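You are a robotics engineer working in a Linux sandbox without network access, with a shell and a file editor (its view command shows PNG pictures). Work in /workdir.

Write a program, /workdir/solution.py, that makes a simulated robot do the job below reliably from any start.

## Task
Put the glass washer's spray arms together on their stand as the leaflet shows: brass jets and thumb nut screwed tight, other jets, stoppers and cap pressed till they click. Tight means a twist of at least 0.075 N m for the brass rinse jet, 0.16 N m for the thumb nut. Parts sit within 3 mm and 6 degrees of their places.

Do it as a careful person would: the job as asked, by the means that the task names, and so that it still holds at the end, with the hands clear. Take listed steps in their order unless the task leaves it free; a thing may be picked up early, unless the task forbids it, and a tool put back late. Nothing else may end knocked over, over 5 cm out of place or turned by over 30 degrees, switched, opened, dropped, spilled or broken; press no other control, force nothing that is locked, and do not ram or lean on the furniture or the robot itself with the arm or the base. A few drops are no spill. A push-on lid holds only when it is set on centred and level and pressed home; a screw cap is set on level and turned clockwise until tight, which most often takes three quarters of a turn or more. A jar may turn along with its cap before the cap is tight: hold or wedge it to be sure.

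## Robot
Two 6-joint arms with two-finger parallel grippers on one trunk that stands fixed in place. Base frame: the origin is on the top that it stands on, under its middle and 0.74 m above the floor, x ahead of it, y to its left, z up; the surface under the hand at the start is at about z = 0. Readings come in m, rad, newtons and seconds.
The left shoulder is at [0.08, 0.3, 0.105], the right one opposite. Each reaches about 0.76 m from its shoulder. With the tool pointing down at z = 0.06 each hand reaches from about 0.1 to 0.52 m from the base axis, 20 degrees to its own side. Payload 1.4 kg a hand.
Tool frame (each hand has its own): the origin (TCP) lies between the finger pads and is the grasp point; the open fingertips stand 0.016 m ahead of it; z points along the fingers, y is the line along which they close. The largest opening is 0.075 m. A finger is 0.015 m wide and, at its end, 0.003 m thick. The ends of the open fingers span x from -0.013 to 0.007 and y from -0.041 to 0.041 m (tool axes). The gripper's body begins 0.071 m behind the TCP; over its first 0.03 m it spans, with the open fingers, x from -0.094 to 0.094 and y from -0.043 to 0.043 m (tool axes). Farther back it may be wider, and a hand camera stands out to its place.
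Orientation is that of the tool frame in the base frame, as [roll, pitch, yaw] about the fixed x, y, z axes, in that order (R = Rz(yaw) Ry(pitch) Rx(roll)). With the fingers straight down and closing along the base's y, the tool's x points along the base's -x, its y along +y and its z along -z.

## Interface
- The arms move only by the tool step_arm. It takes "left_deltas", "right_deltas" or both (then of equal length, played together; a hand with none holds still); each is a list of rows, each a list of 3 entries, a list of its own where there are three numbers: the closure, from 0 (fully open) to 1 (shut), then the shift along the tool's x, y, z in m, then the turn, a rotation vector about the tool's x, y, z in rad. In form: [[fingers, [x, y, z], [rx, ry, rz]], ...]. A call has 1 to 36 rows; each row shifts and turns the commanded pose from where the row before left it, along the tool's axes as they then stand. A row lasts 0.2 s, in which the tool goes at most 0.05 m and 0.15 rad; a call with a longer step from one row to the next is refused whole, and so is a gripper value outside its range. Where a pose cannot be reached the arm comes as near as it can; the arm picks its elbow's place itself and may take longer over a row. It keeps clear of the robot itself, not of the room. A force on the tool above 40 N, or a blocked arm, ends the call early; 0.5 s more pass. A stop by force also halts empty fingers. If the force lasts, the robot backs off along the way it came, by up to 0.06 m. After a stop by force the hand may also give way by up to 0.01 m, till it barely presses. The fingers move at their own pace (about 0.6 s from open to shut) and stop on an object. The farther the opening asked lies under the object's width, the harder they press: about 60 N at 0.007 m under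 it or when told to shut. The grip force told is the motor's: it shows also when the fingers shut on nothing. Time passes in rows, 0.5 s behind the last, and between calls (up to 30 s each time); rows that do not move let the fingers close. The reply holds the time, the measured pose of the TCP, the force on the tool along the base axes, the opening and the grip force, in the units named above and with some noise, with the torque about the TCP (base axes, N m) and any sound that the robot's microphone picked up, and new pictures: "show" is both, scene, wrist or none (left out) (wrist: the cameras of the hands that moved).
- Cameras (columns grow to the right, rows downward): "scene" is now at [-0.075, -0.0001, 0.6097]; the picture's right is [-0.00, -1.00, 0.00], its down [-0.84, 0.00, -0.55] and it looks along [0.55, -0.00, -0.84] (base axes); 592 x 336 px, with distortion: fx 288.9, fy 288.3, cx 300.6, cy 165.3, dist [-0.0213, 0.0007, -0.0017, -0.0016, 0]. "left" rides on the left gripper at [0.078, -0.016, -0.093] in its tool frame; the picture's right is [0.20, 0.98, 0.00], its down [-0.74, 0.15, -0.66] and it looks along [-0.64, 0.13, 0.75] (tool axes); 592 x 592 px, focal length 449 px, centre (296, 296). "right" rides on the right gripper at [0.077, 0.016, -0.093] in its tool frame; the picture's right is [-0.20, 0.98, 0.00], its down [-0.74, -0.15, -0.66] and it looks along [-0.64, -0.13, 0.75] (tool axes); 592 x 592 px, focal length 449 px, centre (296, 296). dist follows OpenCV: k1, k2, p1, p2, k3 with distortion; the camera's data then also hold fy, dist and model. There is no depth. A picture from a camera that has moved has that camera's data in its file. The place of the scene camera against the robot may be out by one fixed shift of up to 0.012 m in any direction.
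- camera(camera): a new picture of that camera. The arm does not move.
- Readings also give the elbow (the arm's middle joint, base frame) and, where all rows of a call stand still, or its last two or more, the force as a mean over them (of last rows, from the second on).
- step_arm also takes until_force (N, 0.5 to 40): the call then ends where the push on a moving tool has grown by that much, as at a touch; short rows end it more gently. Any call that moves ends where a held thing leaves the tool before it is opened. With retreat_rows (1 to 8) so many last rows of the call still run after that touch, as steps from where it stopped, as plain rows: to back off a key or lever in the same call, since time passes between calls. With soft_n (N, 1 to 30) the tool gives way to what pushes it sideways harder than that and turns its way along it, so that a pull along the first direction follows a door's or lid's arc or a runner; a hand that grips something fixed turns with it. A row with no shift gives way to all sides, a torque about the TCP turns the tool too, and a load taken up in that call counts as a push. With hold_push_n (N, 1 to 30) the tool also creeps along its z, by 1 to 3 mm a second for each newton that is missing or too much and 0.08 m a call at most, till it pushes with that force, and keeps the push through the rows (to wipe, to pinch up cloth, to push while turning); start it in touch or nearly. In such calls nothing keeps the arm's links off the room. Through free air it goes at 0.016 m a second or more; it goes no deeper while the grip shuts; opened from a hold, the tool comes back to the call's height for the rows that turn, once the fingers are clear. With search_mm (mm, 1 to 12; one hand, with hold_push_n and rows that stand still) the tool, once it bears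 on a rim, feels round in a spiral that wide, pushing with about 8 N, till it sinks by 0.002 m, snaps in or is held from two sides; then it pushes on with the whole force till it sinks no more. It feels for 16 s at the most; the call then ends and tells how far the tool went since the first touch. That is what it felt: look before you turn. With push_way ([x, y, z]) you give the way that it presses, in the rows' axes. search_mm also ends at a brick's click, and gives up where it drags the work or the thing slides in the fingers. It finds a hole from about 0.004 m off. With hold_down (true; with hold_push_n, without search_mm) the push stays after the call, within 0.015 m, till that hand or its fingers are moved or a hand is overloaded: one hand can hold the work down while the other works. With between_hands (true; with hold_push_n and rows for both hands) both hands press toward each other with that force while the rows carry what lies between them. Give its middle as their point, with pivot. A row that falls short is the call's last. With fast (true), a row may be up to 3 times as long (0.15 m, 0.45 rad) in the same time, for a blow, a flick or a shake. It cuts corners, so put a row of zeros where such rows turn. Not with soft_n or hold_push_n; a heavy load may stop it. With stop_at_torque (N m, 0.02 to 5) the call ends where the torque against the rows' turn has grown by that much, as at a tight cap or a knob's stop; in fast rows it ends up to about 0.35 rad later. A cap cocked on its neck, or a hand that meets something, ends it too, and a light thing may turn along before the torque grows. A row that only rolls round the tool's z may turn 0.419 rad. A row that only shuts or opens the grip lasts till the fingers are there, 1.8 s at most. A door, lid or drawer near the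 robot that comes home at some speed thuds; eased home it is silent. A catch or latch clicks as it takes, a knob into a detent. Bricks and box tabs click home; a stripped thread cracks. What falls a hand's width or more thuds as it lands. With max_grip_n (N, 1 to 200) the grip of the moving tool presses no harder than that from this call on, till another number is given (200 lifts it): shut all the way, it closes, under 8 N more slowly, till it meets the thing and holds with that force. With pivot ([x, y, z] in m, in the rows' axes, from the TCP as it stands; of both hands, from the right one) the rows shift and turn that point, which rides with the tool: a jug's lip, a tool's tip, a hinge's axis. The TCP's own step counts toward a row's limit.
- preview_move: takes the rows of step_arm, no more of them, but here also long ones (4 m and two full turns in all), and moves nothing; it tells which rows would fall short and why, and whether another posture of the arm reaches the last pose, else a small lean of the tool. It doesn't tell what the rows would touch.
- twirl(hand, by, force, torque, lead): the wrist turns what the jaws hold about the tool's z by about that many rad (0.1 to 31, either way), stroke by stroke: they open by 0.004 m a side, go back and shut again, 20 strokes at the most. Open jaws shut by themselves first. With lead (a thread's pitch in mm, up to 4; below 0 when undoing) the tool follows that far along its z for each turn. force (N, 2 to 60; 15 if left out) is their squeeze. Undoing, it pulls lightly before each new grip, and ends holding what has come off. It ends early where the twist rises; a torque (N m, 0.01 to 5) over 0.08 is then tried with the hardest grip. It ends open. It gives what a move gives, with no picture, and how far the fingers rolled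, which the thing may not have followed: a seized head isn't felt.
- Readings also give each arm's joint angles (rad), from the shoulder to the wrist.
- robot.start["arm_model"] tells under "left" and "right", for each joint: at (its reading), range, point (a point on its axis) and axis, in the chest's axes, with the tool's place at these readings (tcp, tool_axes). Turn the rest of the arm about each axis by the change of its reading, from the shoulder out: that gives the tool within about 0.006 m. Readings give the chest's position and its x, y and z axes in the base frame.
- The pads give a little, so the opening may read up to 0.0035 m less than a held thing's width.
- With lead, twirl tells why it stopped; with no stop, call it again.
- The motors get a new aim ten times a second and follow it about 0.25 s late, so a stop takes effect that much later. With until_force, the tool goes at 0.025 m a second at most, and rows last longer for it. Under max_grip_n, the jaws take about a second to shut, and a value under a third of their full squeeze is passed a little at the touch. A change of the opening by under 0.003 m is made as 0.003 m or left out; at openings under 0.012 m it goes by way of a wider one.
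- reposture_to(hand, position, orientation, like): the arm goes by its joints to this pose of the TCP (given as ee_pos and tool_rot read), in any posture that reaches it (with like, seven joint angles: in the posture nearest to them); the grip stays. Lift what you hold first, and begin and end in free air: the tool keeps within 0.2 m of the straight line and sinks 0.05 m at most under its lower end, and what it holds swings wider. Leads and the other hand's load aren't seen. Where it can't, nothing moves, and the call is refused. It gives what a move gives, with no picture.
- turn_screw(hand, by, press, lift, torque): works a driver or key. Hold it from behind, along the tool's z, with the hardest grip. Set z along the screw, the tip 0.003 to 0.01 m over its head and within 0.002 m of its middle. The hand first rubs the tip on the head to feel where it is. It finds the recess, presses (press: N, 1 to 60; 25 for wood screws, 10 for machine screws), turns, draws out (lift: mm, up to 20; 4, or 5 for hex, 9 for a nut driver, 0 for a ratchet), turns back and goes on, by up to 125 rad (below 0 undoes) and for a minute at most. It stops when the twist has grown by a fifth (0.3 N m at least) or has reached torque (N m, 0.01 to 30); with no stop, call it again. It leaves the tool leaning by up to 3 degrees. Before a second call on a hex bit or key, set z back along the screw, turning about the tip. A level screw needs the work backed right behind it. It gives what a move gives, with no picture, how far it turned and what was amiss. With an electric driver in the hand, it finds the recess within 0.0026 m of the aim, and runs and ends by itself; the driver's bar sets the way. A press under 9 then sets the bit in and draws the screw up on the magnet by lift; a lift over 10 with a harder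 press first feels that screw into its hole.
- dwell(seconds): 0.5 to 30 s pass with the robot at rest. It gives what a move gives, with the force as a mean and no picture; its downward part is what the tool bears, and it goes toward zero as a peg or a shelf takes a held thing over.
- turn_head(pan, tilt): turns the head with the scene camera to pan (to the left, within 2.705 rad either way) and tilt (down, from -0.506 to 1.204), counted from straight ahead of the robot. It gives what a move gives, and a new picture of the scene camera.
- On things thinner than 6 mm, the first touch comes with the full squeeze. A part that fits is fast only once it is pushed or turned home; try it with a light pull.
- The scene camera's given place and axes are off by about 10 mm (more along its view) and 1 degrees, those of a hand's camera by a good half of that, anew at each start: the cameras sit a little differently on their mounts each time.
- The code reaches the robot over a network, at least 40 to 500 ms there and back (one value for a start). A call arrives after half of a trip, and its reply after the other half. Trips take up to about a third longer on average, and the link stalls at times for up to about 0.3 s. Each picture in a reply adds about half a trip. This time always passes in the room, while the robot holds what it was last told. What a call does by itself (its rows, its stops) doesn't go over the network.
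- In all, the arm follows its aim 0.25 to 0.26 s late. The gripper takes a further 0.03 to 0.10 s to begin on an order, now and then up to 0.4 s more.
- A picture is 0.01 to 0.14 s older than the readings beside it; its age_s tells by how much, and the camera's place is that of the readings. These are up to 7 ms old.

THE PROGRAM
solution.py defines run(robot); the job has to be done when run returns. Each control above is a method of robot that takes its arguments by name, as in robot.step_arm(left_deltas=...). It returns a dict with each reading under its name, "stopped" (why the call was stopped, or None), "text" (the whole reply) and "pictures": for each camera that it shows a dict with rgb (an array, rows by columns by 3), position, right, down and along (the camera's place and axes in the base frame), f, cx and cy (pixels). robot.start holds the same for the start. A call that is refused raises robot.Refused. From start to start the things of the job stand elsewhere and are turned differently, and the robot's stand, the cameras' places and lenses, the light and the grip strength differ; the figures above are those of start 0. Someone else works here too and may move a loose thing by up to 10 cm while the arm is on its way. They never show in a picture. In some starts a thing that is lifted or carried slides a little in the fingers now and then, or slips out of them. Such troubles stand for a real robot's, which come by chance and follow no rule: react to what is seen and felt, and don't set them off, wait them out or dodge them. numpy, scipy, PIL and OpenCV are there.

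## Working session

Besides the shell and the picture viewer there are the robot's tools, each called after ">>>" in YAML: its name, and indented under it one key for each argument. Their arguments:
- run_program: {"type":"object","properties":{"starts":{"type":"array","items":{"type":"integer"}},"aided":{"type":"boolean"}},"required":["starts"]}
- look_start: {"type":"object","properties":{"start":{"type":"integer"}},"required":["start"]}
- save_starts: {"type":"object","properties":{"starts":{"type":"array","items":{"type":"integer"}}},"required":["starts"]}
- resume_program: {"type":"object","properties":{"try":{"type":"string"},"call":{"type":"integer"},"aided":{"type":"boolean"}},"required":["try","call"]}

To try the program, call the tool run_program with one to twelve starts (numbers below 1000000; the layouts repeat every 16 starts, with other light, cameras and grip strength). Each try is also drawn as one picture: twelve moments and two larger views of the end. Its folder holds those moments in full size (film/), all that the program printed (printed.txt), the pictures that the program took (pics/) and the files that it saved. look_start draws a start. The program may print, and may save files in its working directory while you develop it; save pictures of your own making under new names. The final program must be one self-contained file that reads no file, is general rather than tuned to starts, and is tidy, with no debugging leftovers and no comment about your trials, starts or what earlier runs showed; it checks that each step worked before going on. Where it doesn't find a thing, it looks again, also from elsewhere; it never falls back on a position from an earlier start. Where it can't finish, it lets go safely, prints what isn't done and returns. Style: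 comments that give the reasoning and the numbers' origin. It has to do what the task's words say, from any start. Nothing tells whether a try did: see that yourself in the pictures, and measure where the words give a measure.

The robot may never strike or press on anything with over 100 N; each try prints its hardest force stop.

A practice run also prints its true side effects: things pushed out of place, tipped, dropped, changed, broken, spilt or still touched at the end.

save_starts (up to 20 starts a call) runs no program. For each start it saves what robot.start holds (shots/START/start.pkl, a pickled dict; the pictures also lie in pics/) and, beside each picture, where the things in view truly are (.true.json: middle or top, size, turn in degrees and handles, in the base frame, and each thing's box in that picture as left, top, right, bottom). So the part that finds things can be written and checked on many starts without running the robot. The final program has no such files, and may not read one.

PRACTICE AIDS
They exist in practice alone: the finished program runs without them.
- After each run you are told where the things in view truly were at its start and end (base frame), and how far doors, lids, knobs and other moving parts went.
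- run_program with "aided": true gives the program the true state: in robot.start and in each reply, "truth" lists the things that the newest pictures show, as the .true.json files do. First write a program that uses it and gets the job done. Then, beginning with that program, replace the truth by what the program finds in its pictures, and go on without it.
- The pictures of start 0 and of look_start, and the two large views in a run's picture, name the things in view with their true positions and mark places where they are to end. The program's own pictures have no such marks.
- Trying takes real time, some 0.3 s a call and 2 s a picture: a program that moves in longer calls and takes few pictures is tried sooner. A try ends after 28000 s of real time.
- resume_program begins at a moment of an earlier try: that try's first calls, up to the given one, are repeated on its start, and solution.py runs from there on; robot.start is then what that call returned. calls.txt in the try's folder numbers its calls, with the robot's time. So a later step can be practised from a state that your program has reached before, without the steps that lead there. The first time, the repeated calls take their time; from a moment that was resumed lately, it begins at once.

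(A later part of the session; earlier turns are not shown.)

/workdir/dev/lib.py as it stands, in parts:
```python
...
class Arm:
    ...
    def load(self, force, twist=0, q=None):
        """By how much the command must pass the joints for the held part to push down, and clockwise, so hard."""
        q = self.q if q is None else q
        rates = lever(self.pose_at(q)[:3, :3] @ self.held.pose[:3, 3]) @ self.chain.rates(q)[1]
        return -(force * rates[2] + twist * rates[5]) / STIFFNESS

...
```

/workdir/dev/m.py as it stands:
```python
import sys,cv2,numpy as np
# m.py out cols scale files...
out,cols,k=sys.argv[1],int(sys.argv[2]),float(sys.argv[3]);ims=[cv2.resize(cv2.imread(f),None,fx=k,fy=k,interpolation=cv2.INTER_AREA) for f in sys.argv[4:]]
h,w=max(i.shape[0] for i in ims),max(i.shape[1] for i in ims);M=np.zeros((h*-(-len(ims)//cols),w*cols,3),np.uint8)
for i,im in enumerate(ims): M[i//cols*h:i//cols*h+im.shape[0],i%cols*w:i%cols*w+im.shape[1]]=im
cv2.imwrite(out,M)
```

View /workdir/runs/027_start0/film.png

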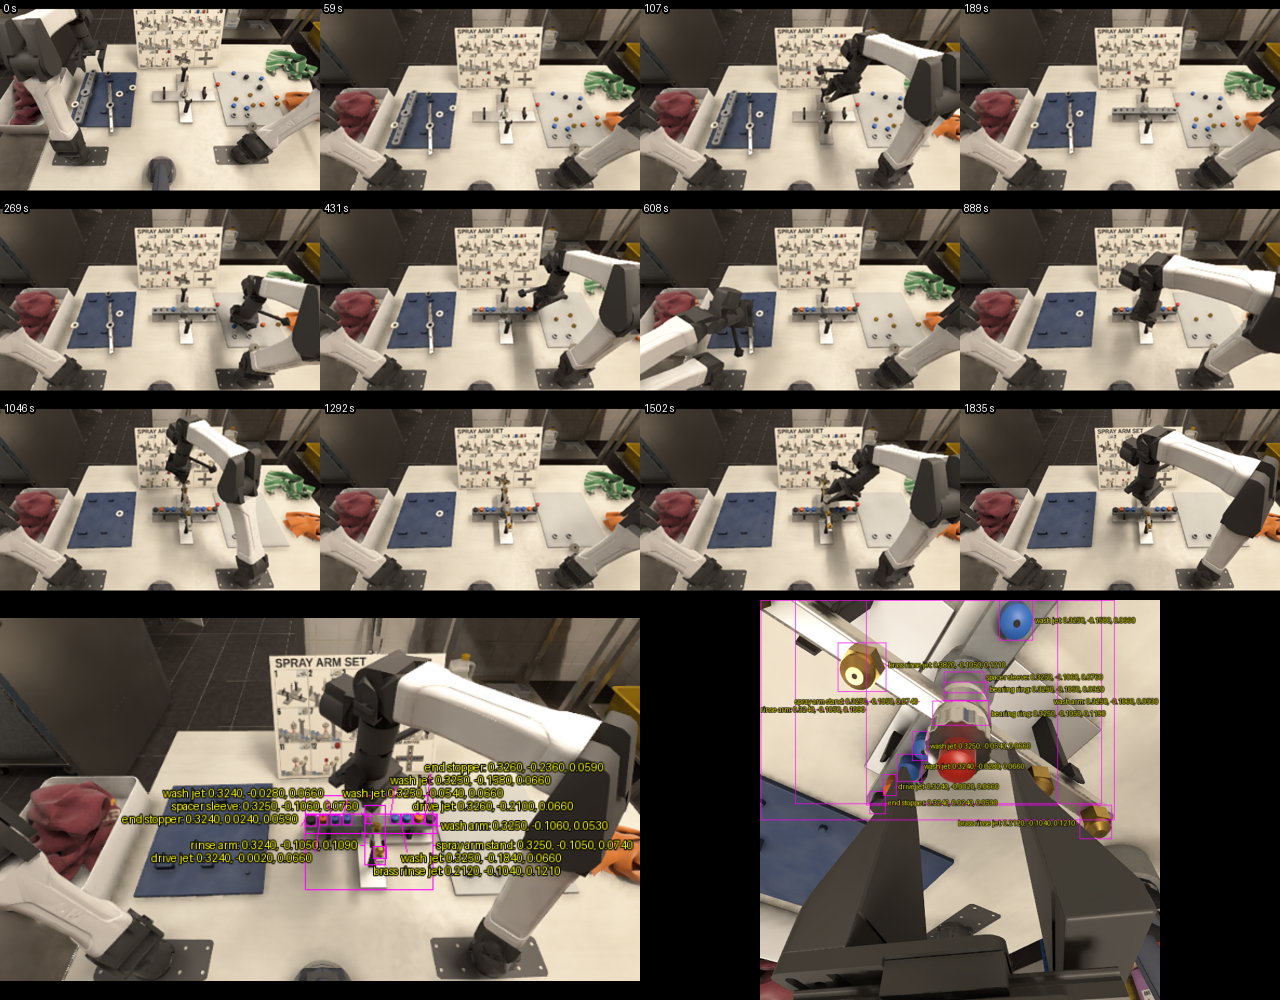

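```bash
cd /workdir; for s in 3 4 8; do echo == $s; grep -e SETB -e STOP -e plan -e '>> [lr]' runs/027_start$s/log.txt | cut -c1-110 | uniq -f3 -c | awk '{$1=($1>1?"x"$1:"")}1' | tail -32; done; sed -n '/^\[46[4-9]/,/^\[53[0-9]/p' runs/027_start0/log.txt | cut -c1-250 | grep -v arrived | head -40
```

```text
== 3
 [18 61s c27] plan ring(170,-421,12 t0 s0.00) right slip
 [20 80s c30] SETBACK no ring lies there
 [21 80s c34] plan ring(302,183,12 t0 s0.00) right slip
 [41 137s c42] plan wash arm(327,333,32 t1 s0.49) left slip
 [59 188s c50] plan blue jet(277,-388,16 t0 s0.00) right press
 [74 229s c58] plan blue jet(416,-521,16 t0 s0.00) right press
 [92 271s c65] plan blue jet(355,-395,16 t0 s0.00) right press
 [106 305s c70] plan blue jet(512,-465,8 t0 s0.00) right press
 [108 312s c72] SETBACK the blue jet lies otherwise
 [109 312s c78] plan blue jet(514,-469,8 t90 s0.46) right press
 [128 366s c82] STOPPED step_arm stopped in row 9 (right hand): the arm was blocked (hand on something outside)
 [129 367s c82] SETBACK the blue jet does not click
 [141 388s c88] plan orange jet(248,-525,16 t0 s0.48) right press
 [157 433s c96] plan orange jet(236,-308,16 t0 s0.00) right press
 [171 468s c103] plan stopper(205,-368,21 t0 s0.86) right press
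 [188 512s c111] plan stopper(141,-320,10 t0 s0.00) right rest
 [190 520s c115] SETBACK no stopper lies there
 [193 533s c125] plan stopper(136,-317,10 t0 s0.00) right rest
 [195 545s c129] SETBACK no stopper lies there
 [198 556s c140] plan stopper(136,-317,10 t0 s0.00) right rest
 [200 570s c144] SETBACK no stopper lies there
 [203 583s c156] plan stopper(136,-317,10 t0 s0.00) right rest
 [205 597s c161] SETBACK no stopper lies there
 [208 612s c174] plan stopper(136,-317,10 t0 s0.00) right rest
 [210 626s c179] SETBACK no stopper lies there
 [213 640s c192] plan stopper(136,-317,10 t0 s0.00) right rest
 [215 655s c196] SETBACK no stopper lies there
 [218 668s c208] plan stopper(136,-317,10 t0 s0.00) right rest
 [220 681s c212] SETBACK no stopper lies there
 [223 694s c225] plan stopper(136,-317,10 t0 s0.00) right rest
 [225 708s c229] SETBACK the stopper lies otherwise
x12 [230 730s c246] SETBACK no hold on a stopper will do
== 4
 [18 58s c27] plan ring(167,242,12 t0 s0.00) left slip
 [21 88s c33] >> left hand out of reach, approached as far as the arm can row 9 (row 9: the arm would meet th
 [22 89s c33] SETBACK left hand out of reach, approached as far as the arm can
 [24 91s c42] plan ring(166,241,15 t0 s0.68) right slip
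 [49 184s c67] plan wash arm(316,345,32 t0 s0.43) left slip
 [66 228s c73] SETBACK the wash arm does not go on
 [79 252s c79] plan blue jet(312,-563,8 t0 s0.00) right press
 [82 266s c81] SETBACK the blue jet lies otherwise
 [83 266s c82] plan blue jet(320,-357,16 t0 s0.00) right press
 [102 306s c91] plan blue jet(339,-312,16 t0 s0.81) right press
 [116 340s c98] plan blue jet(496,-474,8 t0 s0.00) right press
 [118 347s c101] SETBACK the blue jet lies otherwise
x19 [127 376s c119] SETBACK no hold on a blue jet will do
== 8
 [33 118s c52] plan ring(315,115,12 t0 s0.00) right slip
 [51 174s c59] plan wash arm(326,292,27 t0 s0.54) left slip
 [68 218s c70] plan blue jet(327,-355,16 t0 s0.00) right press
 [83 256s c78] plan blue jet(410,-532,16 t0 s0.00) right press
 [100 292s c82] plan blue jet(267,-438,16 t0 s0.00) right press
 [113 324s c91] plan blue jet(195,-453,16 t0 s0.00) right press
 [130 365s c101] plan orange jet(384,-349,16 t0 s0.70) right press
 [147 400s c108] plan orange jet(265,-400,16 t0 s0.00) right press
 [165 441s c116] plan stopper(190,-496,18 t0 s0.71) right press
 [182 479s c122] plan stopper(215,-355,18 t0 s0.00) right press
 [184 485s c125] SETBACK no stopper lies there
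 [187 494s c135] plan stopper(209,-408,18 t0 s0.00) right press
 [189 505s c138] SETBACK no stopper lies there
x18 [194 520s c147] SETBACK no hold on a stopper will do
[466 1297s c196] look l d=[-1.3  0.2  0.4 -0.1 -0.1  0.1] ARM_B:0.69/0.56 +ring(329,194,12 t0 s0.73) -ring(329,192,13 t0 s0.00)
[468 1305s c197] at grasp ring(329,194,12 t0 s0.73) [-0.7  0.7  0.5  0.1  0.1 -0. ]
[469 1306s c197] width 0.0308 59.9
[471 1312s c199] look l d=[-0.6 -0.7  0.2  0.1 -0.1 -0.1] rinse:0.63/0.45 STAND:0.57/0.50 wash :0.41/0.26 JET_B:0.52/0.42 HELD 0.68 p[ 7.4  0.1 20.2] ax[-0.51  0.01 -0.86]
[477 1323s c200] look l d=[ 0.4  0.1 -0.2 -0.1  0.  -0. ] rinse:0.49/0.41 wash :0.57/0.53 STAND:0.59/0.45 JET_B:0.56/0.43 HELD 0.62 p[ 7.5  0.1 19.9] ax[-0.51  0.01 -0.86]
[477 1323s c201] miss [-0.32  0.64] 1.9
[478 1327s c201] down [ 0.6  0.2  7.  -0.5 -0.4  0.2]
[479 1329s c201] down [ 0.3 -0.4  1.7 -0.1 -0.   0.1]
[482 1333s c202] look l d=[-0.2 -0.   0.2  0.   0.   0. ] rinse:0.65/0.41 STAND:0.59/0.48 wash :0.45/0.34 JET_B:0.53/0.42
[482 1333s c202] placed z 113.4 0.51
[482 1333s c202] higher 0.9 0.51
[482 1333s c203] plan thumb nut(504,445,10 t17 s0.61) left screw
[484 1342s c205] look l d=[-0.1 -0.1 -0.3  0.   0.   0. ]  -thumb nut(504,445,10 t17 s0.61)
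[484 1342s c205] SETBACK no thumb nut lies there
[485 1342s c207] look l d=[-0. -0. -0.  0.  0.  0.] 
[489 1361s c216] look l d=[-0.  0. -0.  0. -0.  0.] 
[491 1367s c217] look l d=[-0.  0. -0.  0. -0.  0.] 
[493 1371s c219] look l d=[-0.6 -0.4  0.3 -0.  -0.  -0. ] ARM_B:0.71/0.59
[495 1375s c219] look l d=[ 0.1  0.1 -0.   0.  -0.   0. ] 
[497 1379s c221] look l d=[ 0.4 -0.6 -0.2 -0.1 -0.1  0. ] ARM_B:0.72/0.62
[499 1384s c221] look l d=[-0.1  0.3 -0.   0.   0.1  0. ] 
[501 1389s c224] look l d=[ 0.4  0.4  0.3  0.  -0.2  0.1] ARM_B:0.75/0.70
[504 1400s c227] look r d=[ 0.2 -0.9 -0.5 -0.2 -0.1 -0.1] JET_B:0.38/0.33 +red cap(378,-273,11 t1 s0.57) -red cap(376,-275,15 t0 s0.00)
[506 1406s c230] look r d=[-1.1  1.  -0.1  0.1  0.1  0.2] JET_B:0.47/0.35 STAND:0.62/0.39 wash :0.07/0.03 +thumb nut(155,-375,19 t27 s0.55) -sleeve(161,-375,10 t0 s0.00)
[506 1406s c232] plan thumb nut(155,-375,19 t27 s0.55) right screw
[508 1417s c234] look r d=[-1.2 -1.3 -0.2 -0.1  0.2  0. ] JET_B:0.63/0.57 +thumb nut(154,-373,18 t17 s0.59) -thumb nut(155,-373,16 t26 s0.55)
[510 1425s c241] look r d=[ 0.5 -0.1  0.4 -0.  -0.  -0.1] JET_B:0.68/0.42 +thumb nut(157,-372,12 t21 s0.50) -thumb nut(154,-373,18 t17 s0.59)
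[511 1433s c241]   >> right hand out of reach, approached as far as the arm can row 6 (row 6: the arm would meet the robot's body; short by 0.01 m and 0.017 rad)
[512 1434s c241] SETBACK right hand out of reach, approached as far as the arm can
[514 1436s c246] look r d=[0.1 0.3 0.1 0.  0.  0.1] JET_B:0.54/0.23 +thumb nut(154,-376,10 t26 s0.49)
[516 1450s c254] look r d=[ 0.6  0.  -0.3 -0.  -0.  -0.1] JET_B:0.43/0.39 +thumb nut(156,-373,11 t25 s0.54) -thumb nut(153,-376,10 t26 s0.49)
[518 1456s c256] look r d=[ 0.4 -0.3 -0.3 -0.1 -0.   0. ] JET_B:0.43/0.36
[518 1456s c257] SETBACK no hold on a thumb nut will do
[519 1456s c259] look r d=[ 0.1 -0.  -0.  -0.   0.   0. ] JET_B:0.44/0.37
[519 1456s c263] plan thumb nut(157,-373,12 t26 s0.54) right screw
[521 1470s c265] look r d=[ 0.4 -1.5 -0.6 -0.2  0.   0. ] JET_B:0.61/0.54
[526 1482s c265] at grasp thumb nut(157,-373,12 t26 s0.60) [ 0.4 -0.4  2.3  0.5  0.8 -0.1]
[527 1483s c265] width 0.0331 60.2
[529 1488s c268] look r d=[ 0.2  2.7  0.1  0.1  0.1 -0.1] STAND:0.51/0.48 rinse:0.39/0.00 wash :0.61/0.01 HELD 0.63 p[-5.   0.  19.9] ax[ 0.64 -0.   -0.77]
[534 1498s c269] look r d=[ 0.1  0.1 -0.1 -0.1  0.   0. ] STAND:0.52/0.48 rinse:0.48/0.00 wash :0.69/0.13 HELD 0.58 p[-4.9  0.  19.7] ax[ 0.65  0.   -0.76]
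```

```bash
cd /workdir; sed -n '/^\[188/,/^\[231/p' runs/027_start3/log.txt | grep look | cut -c1-230 | head -8; echo; sed -n '/^\[79 /,/^\[130/p' runs/027_start4/log.txt | grep -e '+' | cut -c1-250; echo;  sed -n '/^\[182 /,/^\[200/p' runs/027_start8/log.txt | grep -e look | cut -c1-250; python3 dev/m.py /tmp/a.jpg 3 0.5 runs/027_start3/v190.jpg runs/027_start3/v192.jpg runs/027_start3/v225.jpg runs/027_start4/v082.jpg runs/027_start4/v118.jpg $(ls runs/027_start8/v19*.jpg | head -1)
```

```text
[188 512s c109] look r d=[-0.1 -0.4 -0.2 -0.  -0.2 -0.1] wash :0.74/0.08 STAND:0.67/0.56 JET_B:0.51/0.24
[190 520s c115] look r d=[-0.7  0.7  1.1 -0.1  0.1  0.2] JET_B:0.67/0.54 +thumb nut(166,-286,16 t86 s0.51) -stopper(141,-320,10 t0 s0.00)
[191 520s c118] look r d=[-0.   0.1  0.  -0.   0.  -0. ] JET_B:0.65/0.57
[195 545s c129] look r d=[ 0.  -0.1 -0.  -0.   0.  -0. ]  -stopper(136,-317,10 t0 s0.00)
[196 545s c131] look r d=[ 0. -0. -0. -0.  0. -0.] 
[200 570s c144] look r d=[ 0. -0. -0. -0. -0.  0.]  -stopper(136,-317,10 t0 s0.00)
[201 570s c147] look r d=[ 0.  0. -0.  0.  0.  0.] 
[205 597s c161] look r d=[ 0.  0.  0.  0. -0. -0.]  -stopper(136,-317,10 t0 s0.00)

[82 266s c81] look r d=[-1.4  1.2 -4.   0.6  0.1 -0.1]  +blue jet(316,-567,8 t179 s0.55) -blue jet(317,-568,9 t0 s0.00)
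[118 347s c101] look r d=[ 2.1 -1.1  0.3  0.2  0.1  0.1] JET_B:0.70/0.47 +blue jet(500,-477,8 t179 s0.57) -blue jet(499,-478,9 t0 s0.00)
[119 347s c103] look r d=[ 0.1 -0.1  0.1  0.1  0.  -0. ] JET_B:0.71/0.49 +red cap(249,-497,16 t0 s0.50) +sleeve(531,-583,12 t94 s0.45) -red cap(247,-497,15 t0 s0.00)
[125 370s c116] look r d=[ 0.5 -0.1 -0.  -0.  -0.  -0.1]  +orange jet(489,-379,8 t89 s0.43) -sleeve(532,-582,12 t94 s0.45) -orange jet(486,-373,8 t0 s0.00)

[182 479s c120] look r d=[-0.   0.2 -0.2  0.2 -0.   0.2] wash :0.72/0.45 STAND:0.47/0.44 JET_B:0.56/0.38
[184 485s c125] look r d=[ 0.5  1.1  0.4 -0.1  0.1  0. ] JET_B:0.61/0.44 -stopper(215,-355,18 t0 s0.00)
[185 485s c127] look r d=[ 0. -0.  0. -0.  0.  0.] JET_B:0.53/0.44
[189 505s c138] look r d=[-0.1 -0.6 -0.1  0.   0.1 -0.1] JET_B:0.62/0.54 -stopper(212,-354,18 t0 s0.00) -stopper(209,-408,18 t0 s0.00)
[190 505s c140] look r d=[ 0.1  0.  -0.   0.   0.   0. ] JET_B:0.51/0.43 +stopper(121,-568,10 t179 s0.62)
[192 518s c146] look r d=[ 0.4  0.1 -0.   0.1 -0.1  0. ] JET_B:0.63/0.46
[194 520s c147] look r d=[-0.  -0.6 -0.2 -0.1  0.  -0. ] JET_B:0.86/0.78
[195 520s c150] look r d=[-0.  -0.1 -0.1 -0.   0.   0. ] JET_B:0.86/0.78
[197 531s c157] look r d=[-0.2 -0.1  0.  -0.   0.  -0. ] JET_B:0.85/0.78
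[199 536s c158] look r d=[-0.1  0.3  0.1  0.1  0.  -0. ] JET_B:0.72/0.59
[200 536s c158] look r d=[-0.   0.1  0.1  0.  -0.  -0. ] JET_B:0.71/0.59[ WARN:0@0.036] global loadsave.cpp:275 findDecoder imread_('runs/027_start3/v192.jpg'): can't open/read file: check file path/integrity
Traceback (most recent call last):
  File "/workdir/dev/m.py", line 3, in <module>
    out,cols,k=sys.argv[1],int(sys.argv[2]),float(sys.argv[3]);ims=[cv2.resize(cv2.imread(f),None,fx=k,fy=k,interpolation=cv2.INTER_AREA) for f in sys.argv[4:]]
                                                                    ~~~~~~~~~~^^^^^^^^^^^^^^^^^^^^^^^^^^^^^^^^^^^^^^^^^^^^^^^^^^^^^^^^^^^
cv2.error: OpenCV(4.12.0) /io/opencv/modules/imgproc/src/resize.cpp:4208: error: (-215:Assertion failed) !ssize.empty() in function 'resize'
```

View /tmp/a.jpg

```text
The path /tmp/a.jpg does not exist. Please provide a valid path.
```

```bash
cd /workdir; python3 dev/m.py /tmp/a.jpg 3 0.5 runs/027_start3/v190.jpg runs/027_start3/v195.jpg runs/027_start3/v225.jpg runs/027_start4/v082.jpg runs/027_start4/v118.jpg runs/027_start8/v190.jpg
```

```text
(no output)
```

View /tmp/a.jpg

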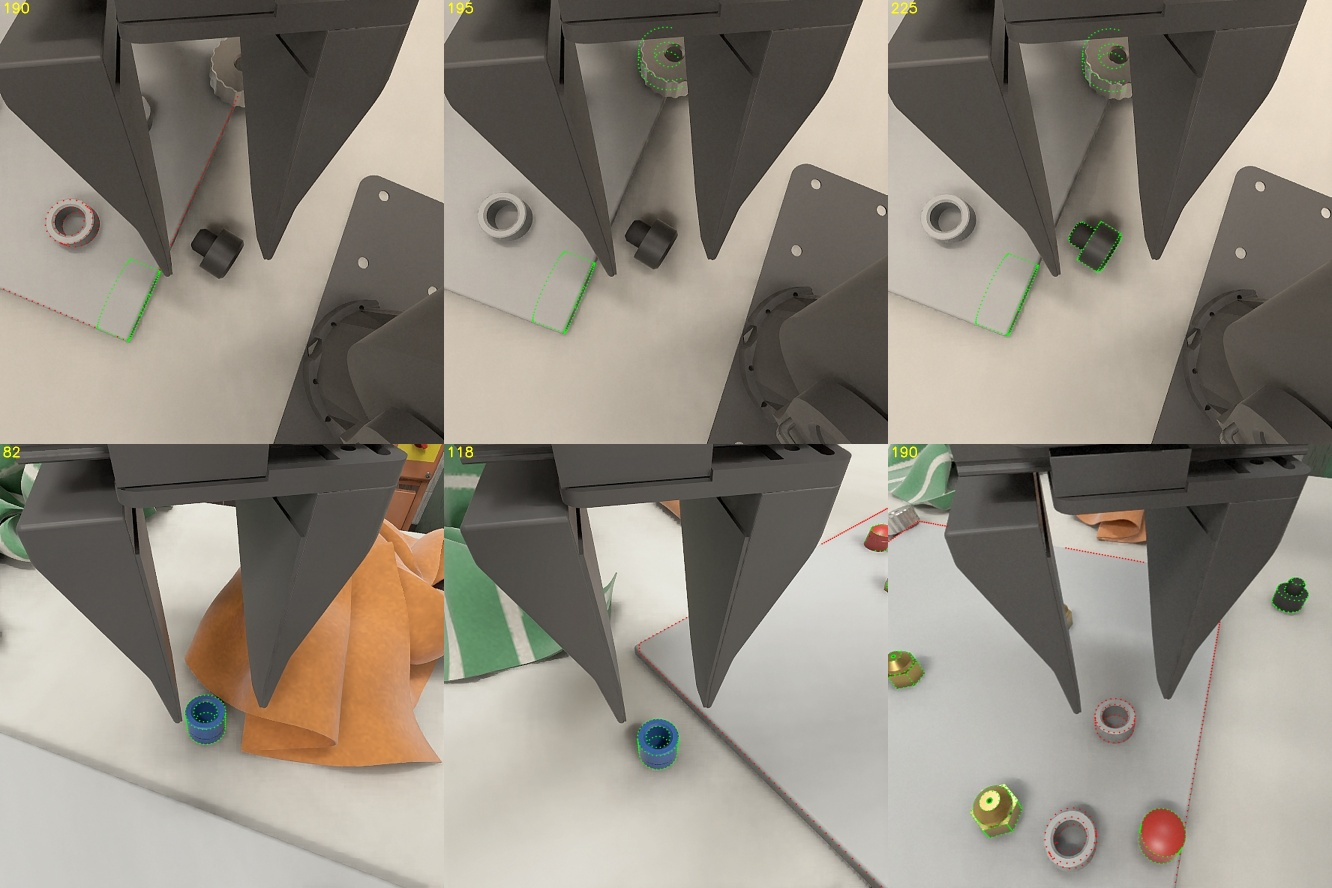

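```bash
cd /workdir; cat dev/e2.py; cat dev/e4.py | head -50; python3 - <<'EOF'
import pickle
T=pickle.load(open('/workdir/tmp/truth.pkl','rb'));print(type(T),len(T));k=list(T)[0];print(k,type(T[k]),len(T[k]));print(T[k][7] if isinstance(T[k],list) else list(T[k].items())[:2])
EOF
```

```text
# replays a run's log through perception
from d3 import *
import os
def desc(t): return '%s(%d,%d,%d t%d s%.2f)'%(t.kind.name,*t.middle*1000,tilt(t),t.score)
def replay(f,n_cal=6,verbose=os.environ.get('V')):
    s,L=pickle.load(open(f+'/log.pkl','rb'));st=int(f.split('start')[1])%16
    arms={h:Arm(Fake(s),h) for h in('right','left')};w=World(list(arms.values()));k=0;out=[]
    for i,(n,kw,r) in enumerate(L):
        if n=='turn_head': pic=r['pictures']['scene'];w.locate_furniture(pic)
        elif n=='step_arm':
            for h in arms:
                if h+'_deltas' in kw: arms[h].read(r)
        elif n=='camera':
            h=kw['camera'];a=arms[h];p=r['pictures'][h];a.q=a.chain.joints(camera_pose(p)@inv(a.told_mount));t0=time.time();b=set(w.things)
            v=w.take_in(a,p);k+=1;t1=time.time()
            if k==n_cal: w.glance(pic);report(st,w)
            elif k>n_cal: w.search(v,v.eye,1);out.append(overlay(v,[x for x in v.fits if x in w.slots],.8,flip=True))
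            if verbose and k>=n_cal: print(i+1,h[0],'%.1f %.1f'%(t1-t0,time.time()-t1),''.join(' +'+desc(t) for t in w.things if t not in b)+''.join(' -'+desc(t) for t in b if t not in w.slots))
    print('cpu %.0f'%time.process_time(),end=' ');report(st,w);mont(out[:16],4,f'tmp/s{st}.png')
if __name__=='__main__':
    for f in sys.argv[1:]: replay(f)
from e2 import *
def world_of(f,n_cal=6):
    s,L=pickle.load(open(f+'/log.pkl','rb'))
    arms={h:Arm(Fake(s),h) for h in('right','left')};w=World(list(arms.values()));k=0
    for i,(n,kw,r) in enumerate(L):
        if n=='turn_head': pic=r['pictures']['scene'];w.locate_furniture(pic)
        elif n=='step_arm':
            for h in arms:
                if h+'_deltas' in kw: arms[h].read(r)
        elif n=='camera':
            h=kw['camera'];a=arms[h];p=r['pictures'][h];a.q=a.chain.joints(camera_pose(p)@inv(a.told_mount));w.take_in(a,p);k+=1
            if k==n_cal: w.glance(pic);return w
def show(P,seat,things=None):
    t0=time.time();things=things or P.world.loose(seat.kind)
    try: thing,arm,after,goal=P.choose(things,seat)
    except Exception as e: print(seat.kind.name,'FAIL',e);return
    c=P.taking(arm,thing)+after;g,s=np.unravel_index(c.argmin(),c.shape);le,gr,G=holds(seat.kind)
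    pc,ri=P.putting(arm,goal,goal.pose@G[g])
    print(desc(thing),arm.hand,goal.how,'lean %d grip %.1f spin %d cost %.2f after %.2f rise %d'%(le[g]/DEG,gr[g]/MM,s*15,c.min(),after[g,s],ri[pc.argmin()]*1000),'%.1fs'%(time.time()-t0))
if __name__=='__main__':
    w=world_of(sys.argv[1]);P=Planner(w);S=w.stand
    def do(seat):
        show(P,seat);return w.attach(Thing(seat.kind,seat.pose),seat.host,spread(.3,.3))
    sp=lambda k,z,how='slip',R=np.eye(3): do(Seat(k,how,S,(0,0,z),148-z,R))
    sp(RING,26.4);wa=sp(WASH_ARM,35.3)
    for x,k in zip(WASH_NIPPLES,(BLUE_JET,BLUE_JET,ORANGE_JET)):
        for e in 1,-1: do(Seat(k,'press',wa,(e*x,0,17.9),9))
    for e in 1,-1: do(Seat(STOPPER,'press',wa,(e*END_HOLE,0,8.6),9))
    sp(SLEEVE,61);sp(RING,84);ra=sp(RINSE_ARM,93.5,R=rot(np.pi/2*UP))
    for x in RINSE_NIPPLES:
        for e in 1,-1: do(Seat(BRASS_JET,'screw',ra,(e*x,0,16.8),8))
    sp(RING,113);sp(NUT,122.5,'screw');sp(CAP,139,'press')
<class 'dict'> 367
(0, 'spacer sleeve', (0.447, 0.262, 0.019)) <class 'dict'> 6
[('name', 'spacer sleeve'), ('centre', [0.447, 0.262, 0.019])]
```

```bash
cd /workdir; cat dev/d3.py | head -60; python3 - <<'EOF'
import pickle
T=pickle.load(open('/workdir/tmp/truth.pkl','rb'));print(T[list(T)[7]])
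ab={'bearing ring':'R','spacer sleeve':'Sl','wash jet':'b','drive jet':'o','end stopper':'s','brass rinse jet':'B','thumb nut':'N','spindle cap':'C','wash arm':'W','rinse arm':'Ri','spray arm stand':'ST'}
norm={'R':13,'Sl':19,'b':17,'o':17,'s':19,'B':17,'N':15,'C':16,'W':32,'Ri':31,'ST':0}
for s in range(16):
    L=[(ab[k[1]],k[2]) for k in T if k[0]==s and k[1] in ab]
    print(s,len(L),' '.join('%s(%d,%d,%d)'%(a,*[round(x*1000) for x in p]) for a,p in L if abs(p[2]*1000-norm[a])>.6 or ((p[0]-.06)**2+(abs(p[1])-.3)**2)**.5<.16))
EOF
```

```text
from d1 import *
def tilt(t): return np.degrees(np.arccos(np.clip(t.pose[2,2],-1,1)))
def report(st,w):
    T=[(NAME[k[1]],np.array(k[2]),t) for k,t in TR.items() if k[0]==st and k[1] in NAME]
    sh0,sh=[(b.pose[:3,3]-[k[2] for k in TR if k[0]==st and k[1]==n][0])*[1,1,0] for b,n in zip(w.boards,('arm board','jet board'))]
    o=[];left=w.loose();sc=[]
    for k,c,t in T:
        m=[x for x in left if x.kind is k and norm(x.middle-(sh if c[1]<0 else sh0)-c)<.014]
        if not m: o.append('MISS %s(%d,%d t%d)'%(k.name,*c[:2]*1000,t['tilt']));continue
        left.remove(m[0]);sc.append(m[0].score)
        if abs(tilt(m[0])-t['tilt'])>7: o.append('TILT %s(%d,%d) %d/%d s%.2f'%(k.name,*c[:2]*1000,tilt(m[0]),t['tilt'],m[0].score))
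    o+=['EXTRA %s(%d,%d t%d) s%.2f'%(x.kind.name,*(x.middle-sh)[:2]*1000,tilt(x),x.score) for x in left]
    print(st,'min %.2f med %.2f'%(min(sc),np.median(sc)),'; '.join(o))
if __name__=='__main__':
  for f in sys.argv[1:]:
    st,arms,w,pics=begin(f);out=[];t=time.time()
    R=[p for p in pics if p[1]=='right'];Lf=[p for p in pics if p[1]=='left']
    for i,h,r in R[4::-1]+R[5:]+Lf[2::-1]+Lf[3:]:
        a=arms[h];a.read(r);v=w.take_in(a,r['pictures'][h]);w.search(v)
        out.append(overlay(v,[x for x in v.fits if x in w.slots],.8,flip=True))
    print('%.1fs/pic'%((time.time()-t)/len(pics)),end=' ');report(st,w);sys.stdout.flush()
    mont(out[:12],4,f'tmp/s{st}.png')
{'name': 'arm board', 'centre': [0.325, 0.255, 0.013], 'size': [0.26, 0.3, 0.025], 'yaw': -90.0, 'tilt': 0, 'foot_top_z': [0.0, 0.025]}
0 18 Ri(268,220,21) o(314,-539,9) ST(325,-105,74) N(170,-374,13)
1 18 C(174,-541,8) ST(325,-105,74) s(185,-308,19) B(510,-493,9)
2 21 N(295,-536,13) ST(328,-103,74) s(167,-363,11) s(197,-299,19) R(357,125,11) R(260,85,5)
3 22 Ri(278,209,23) ST(325,-105,74) b(526,-465,9) s(155,-325,11) s(220,-370,21) b(532,-467,9) b(585,-490,9) R(370,89,5)
4 21 b(318,-569,9) ST(325,-105,74) R(445,79,5) b(502,-481,9) B(513,-298,9) o(496,-381,9) N(175,-291,13) R(277,82,5) R(169,237,13)
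5 21 W(370,279,22) Ri(261,164,24) b(130,-478,9) ST(325,-105,74) N(479,-324,14) R(294,82,5) R(194,293,13)
6 18 b(330,-564,9) ST(250,-108,74) s(128,-340,11) s(194,-287,19) o(436,-544,9)
7 18 s(238,-538,11) ST(284,-91,74) b(485,-343,9)
8 21 Sl(406,344,16) s(128,-568,11) N(486,-570,12) ST(340,-123,74) C(185,-373,16)
9 21 b(490,-310,9) b(163,-485,9) ST(325,-105,74) o(183,-277,17) s(179,-315,19) Sl(450,104,13) Ri(259,202,21)
10 17 N(170,-463,13) ST(325,-105,74)
11 17 B(186,-554,9) ST(302,-106,74) s(178,-326,19)
12 0 
13 0 
14 21 ST(325,-105,74) s(125,-484,11) B(412,-545,9) s(183,-388,19) R(347,80,5) Sl(421,111,11)
15 21 ST(325,-105,74) Sl(334,393,16) s(167,-295,11) R(312,95,5)
```

```bash
cd /workdir && ls && wc -l src/* dev/*.py
```

```text
__pycache__
build.sh
dev
pics
runs
shots
solution.py
src
start0
tmp
   248 src/10_geometry.py
   124 src/20_things.py
   195 src/30_vision.py
    67 src/40_chain.py
   267 src/50_arm.py
   386 src/60_world.py
   169 src/70_hands.py
   137 src/75_plan.py
   376 src/80_job.py
    29 dev/a1.py
    26 dev/a2.py
    35 dev/a3.py
    34 dev/a4.py
    26 dev/a5.py
    18 dev/a6.py
    39 dev/a7.py
    21 dev/b1.py
    25 dev/b2.py
    79 dev/base.py
    18 dev/crop.py
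    21 dev/d1.py
    19 dev/d2.py
    22 dev/d3.py
    49 dev/dims.py
    41 dev/dims2.py
    23 dev/dims3.py
    19 dev/e1.py
    21 dev/e2.py
    38 dev/e3.py
    32 dev/e4.py
     5 dev/ed.py
    16 dev/exp.py
    16 dev/f1.py
    42 dev/f2.py
    20 dev/f3.py
    11 dev/f4.py
    22 dev/f5.py
    27 dev/f6.py
     5 dev/f7.py
    14 dev/f8.py
     5 dev/f9.py
    16 dev/fake.py
     7 dev/g1.py
    10 dev/g2.py
    12 dev/h1.py
    18 dev/h2.py
     5 dev/h3.py
    11 dev/h4.py
     9 dev/h5.py
  1969 dev/lib.py
   341 dev/lib0.py
     6 dev/m.py
    46 dev/models.py
    60 dev/tail.py
    14 dev/util.py
   196 dev/vis.py
  5507 total
```

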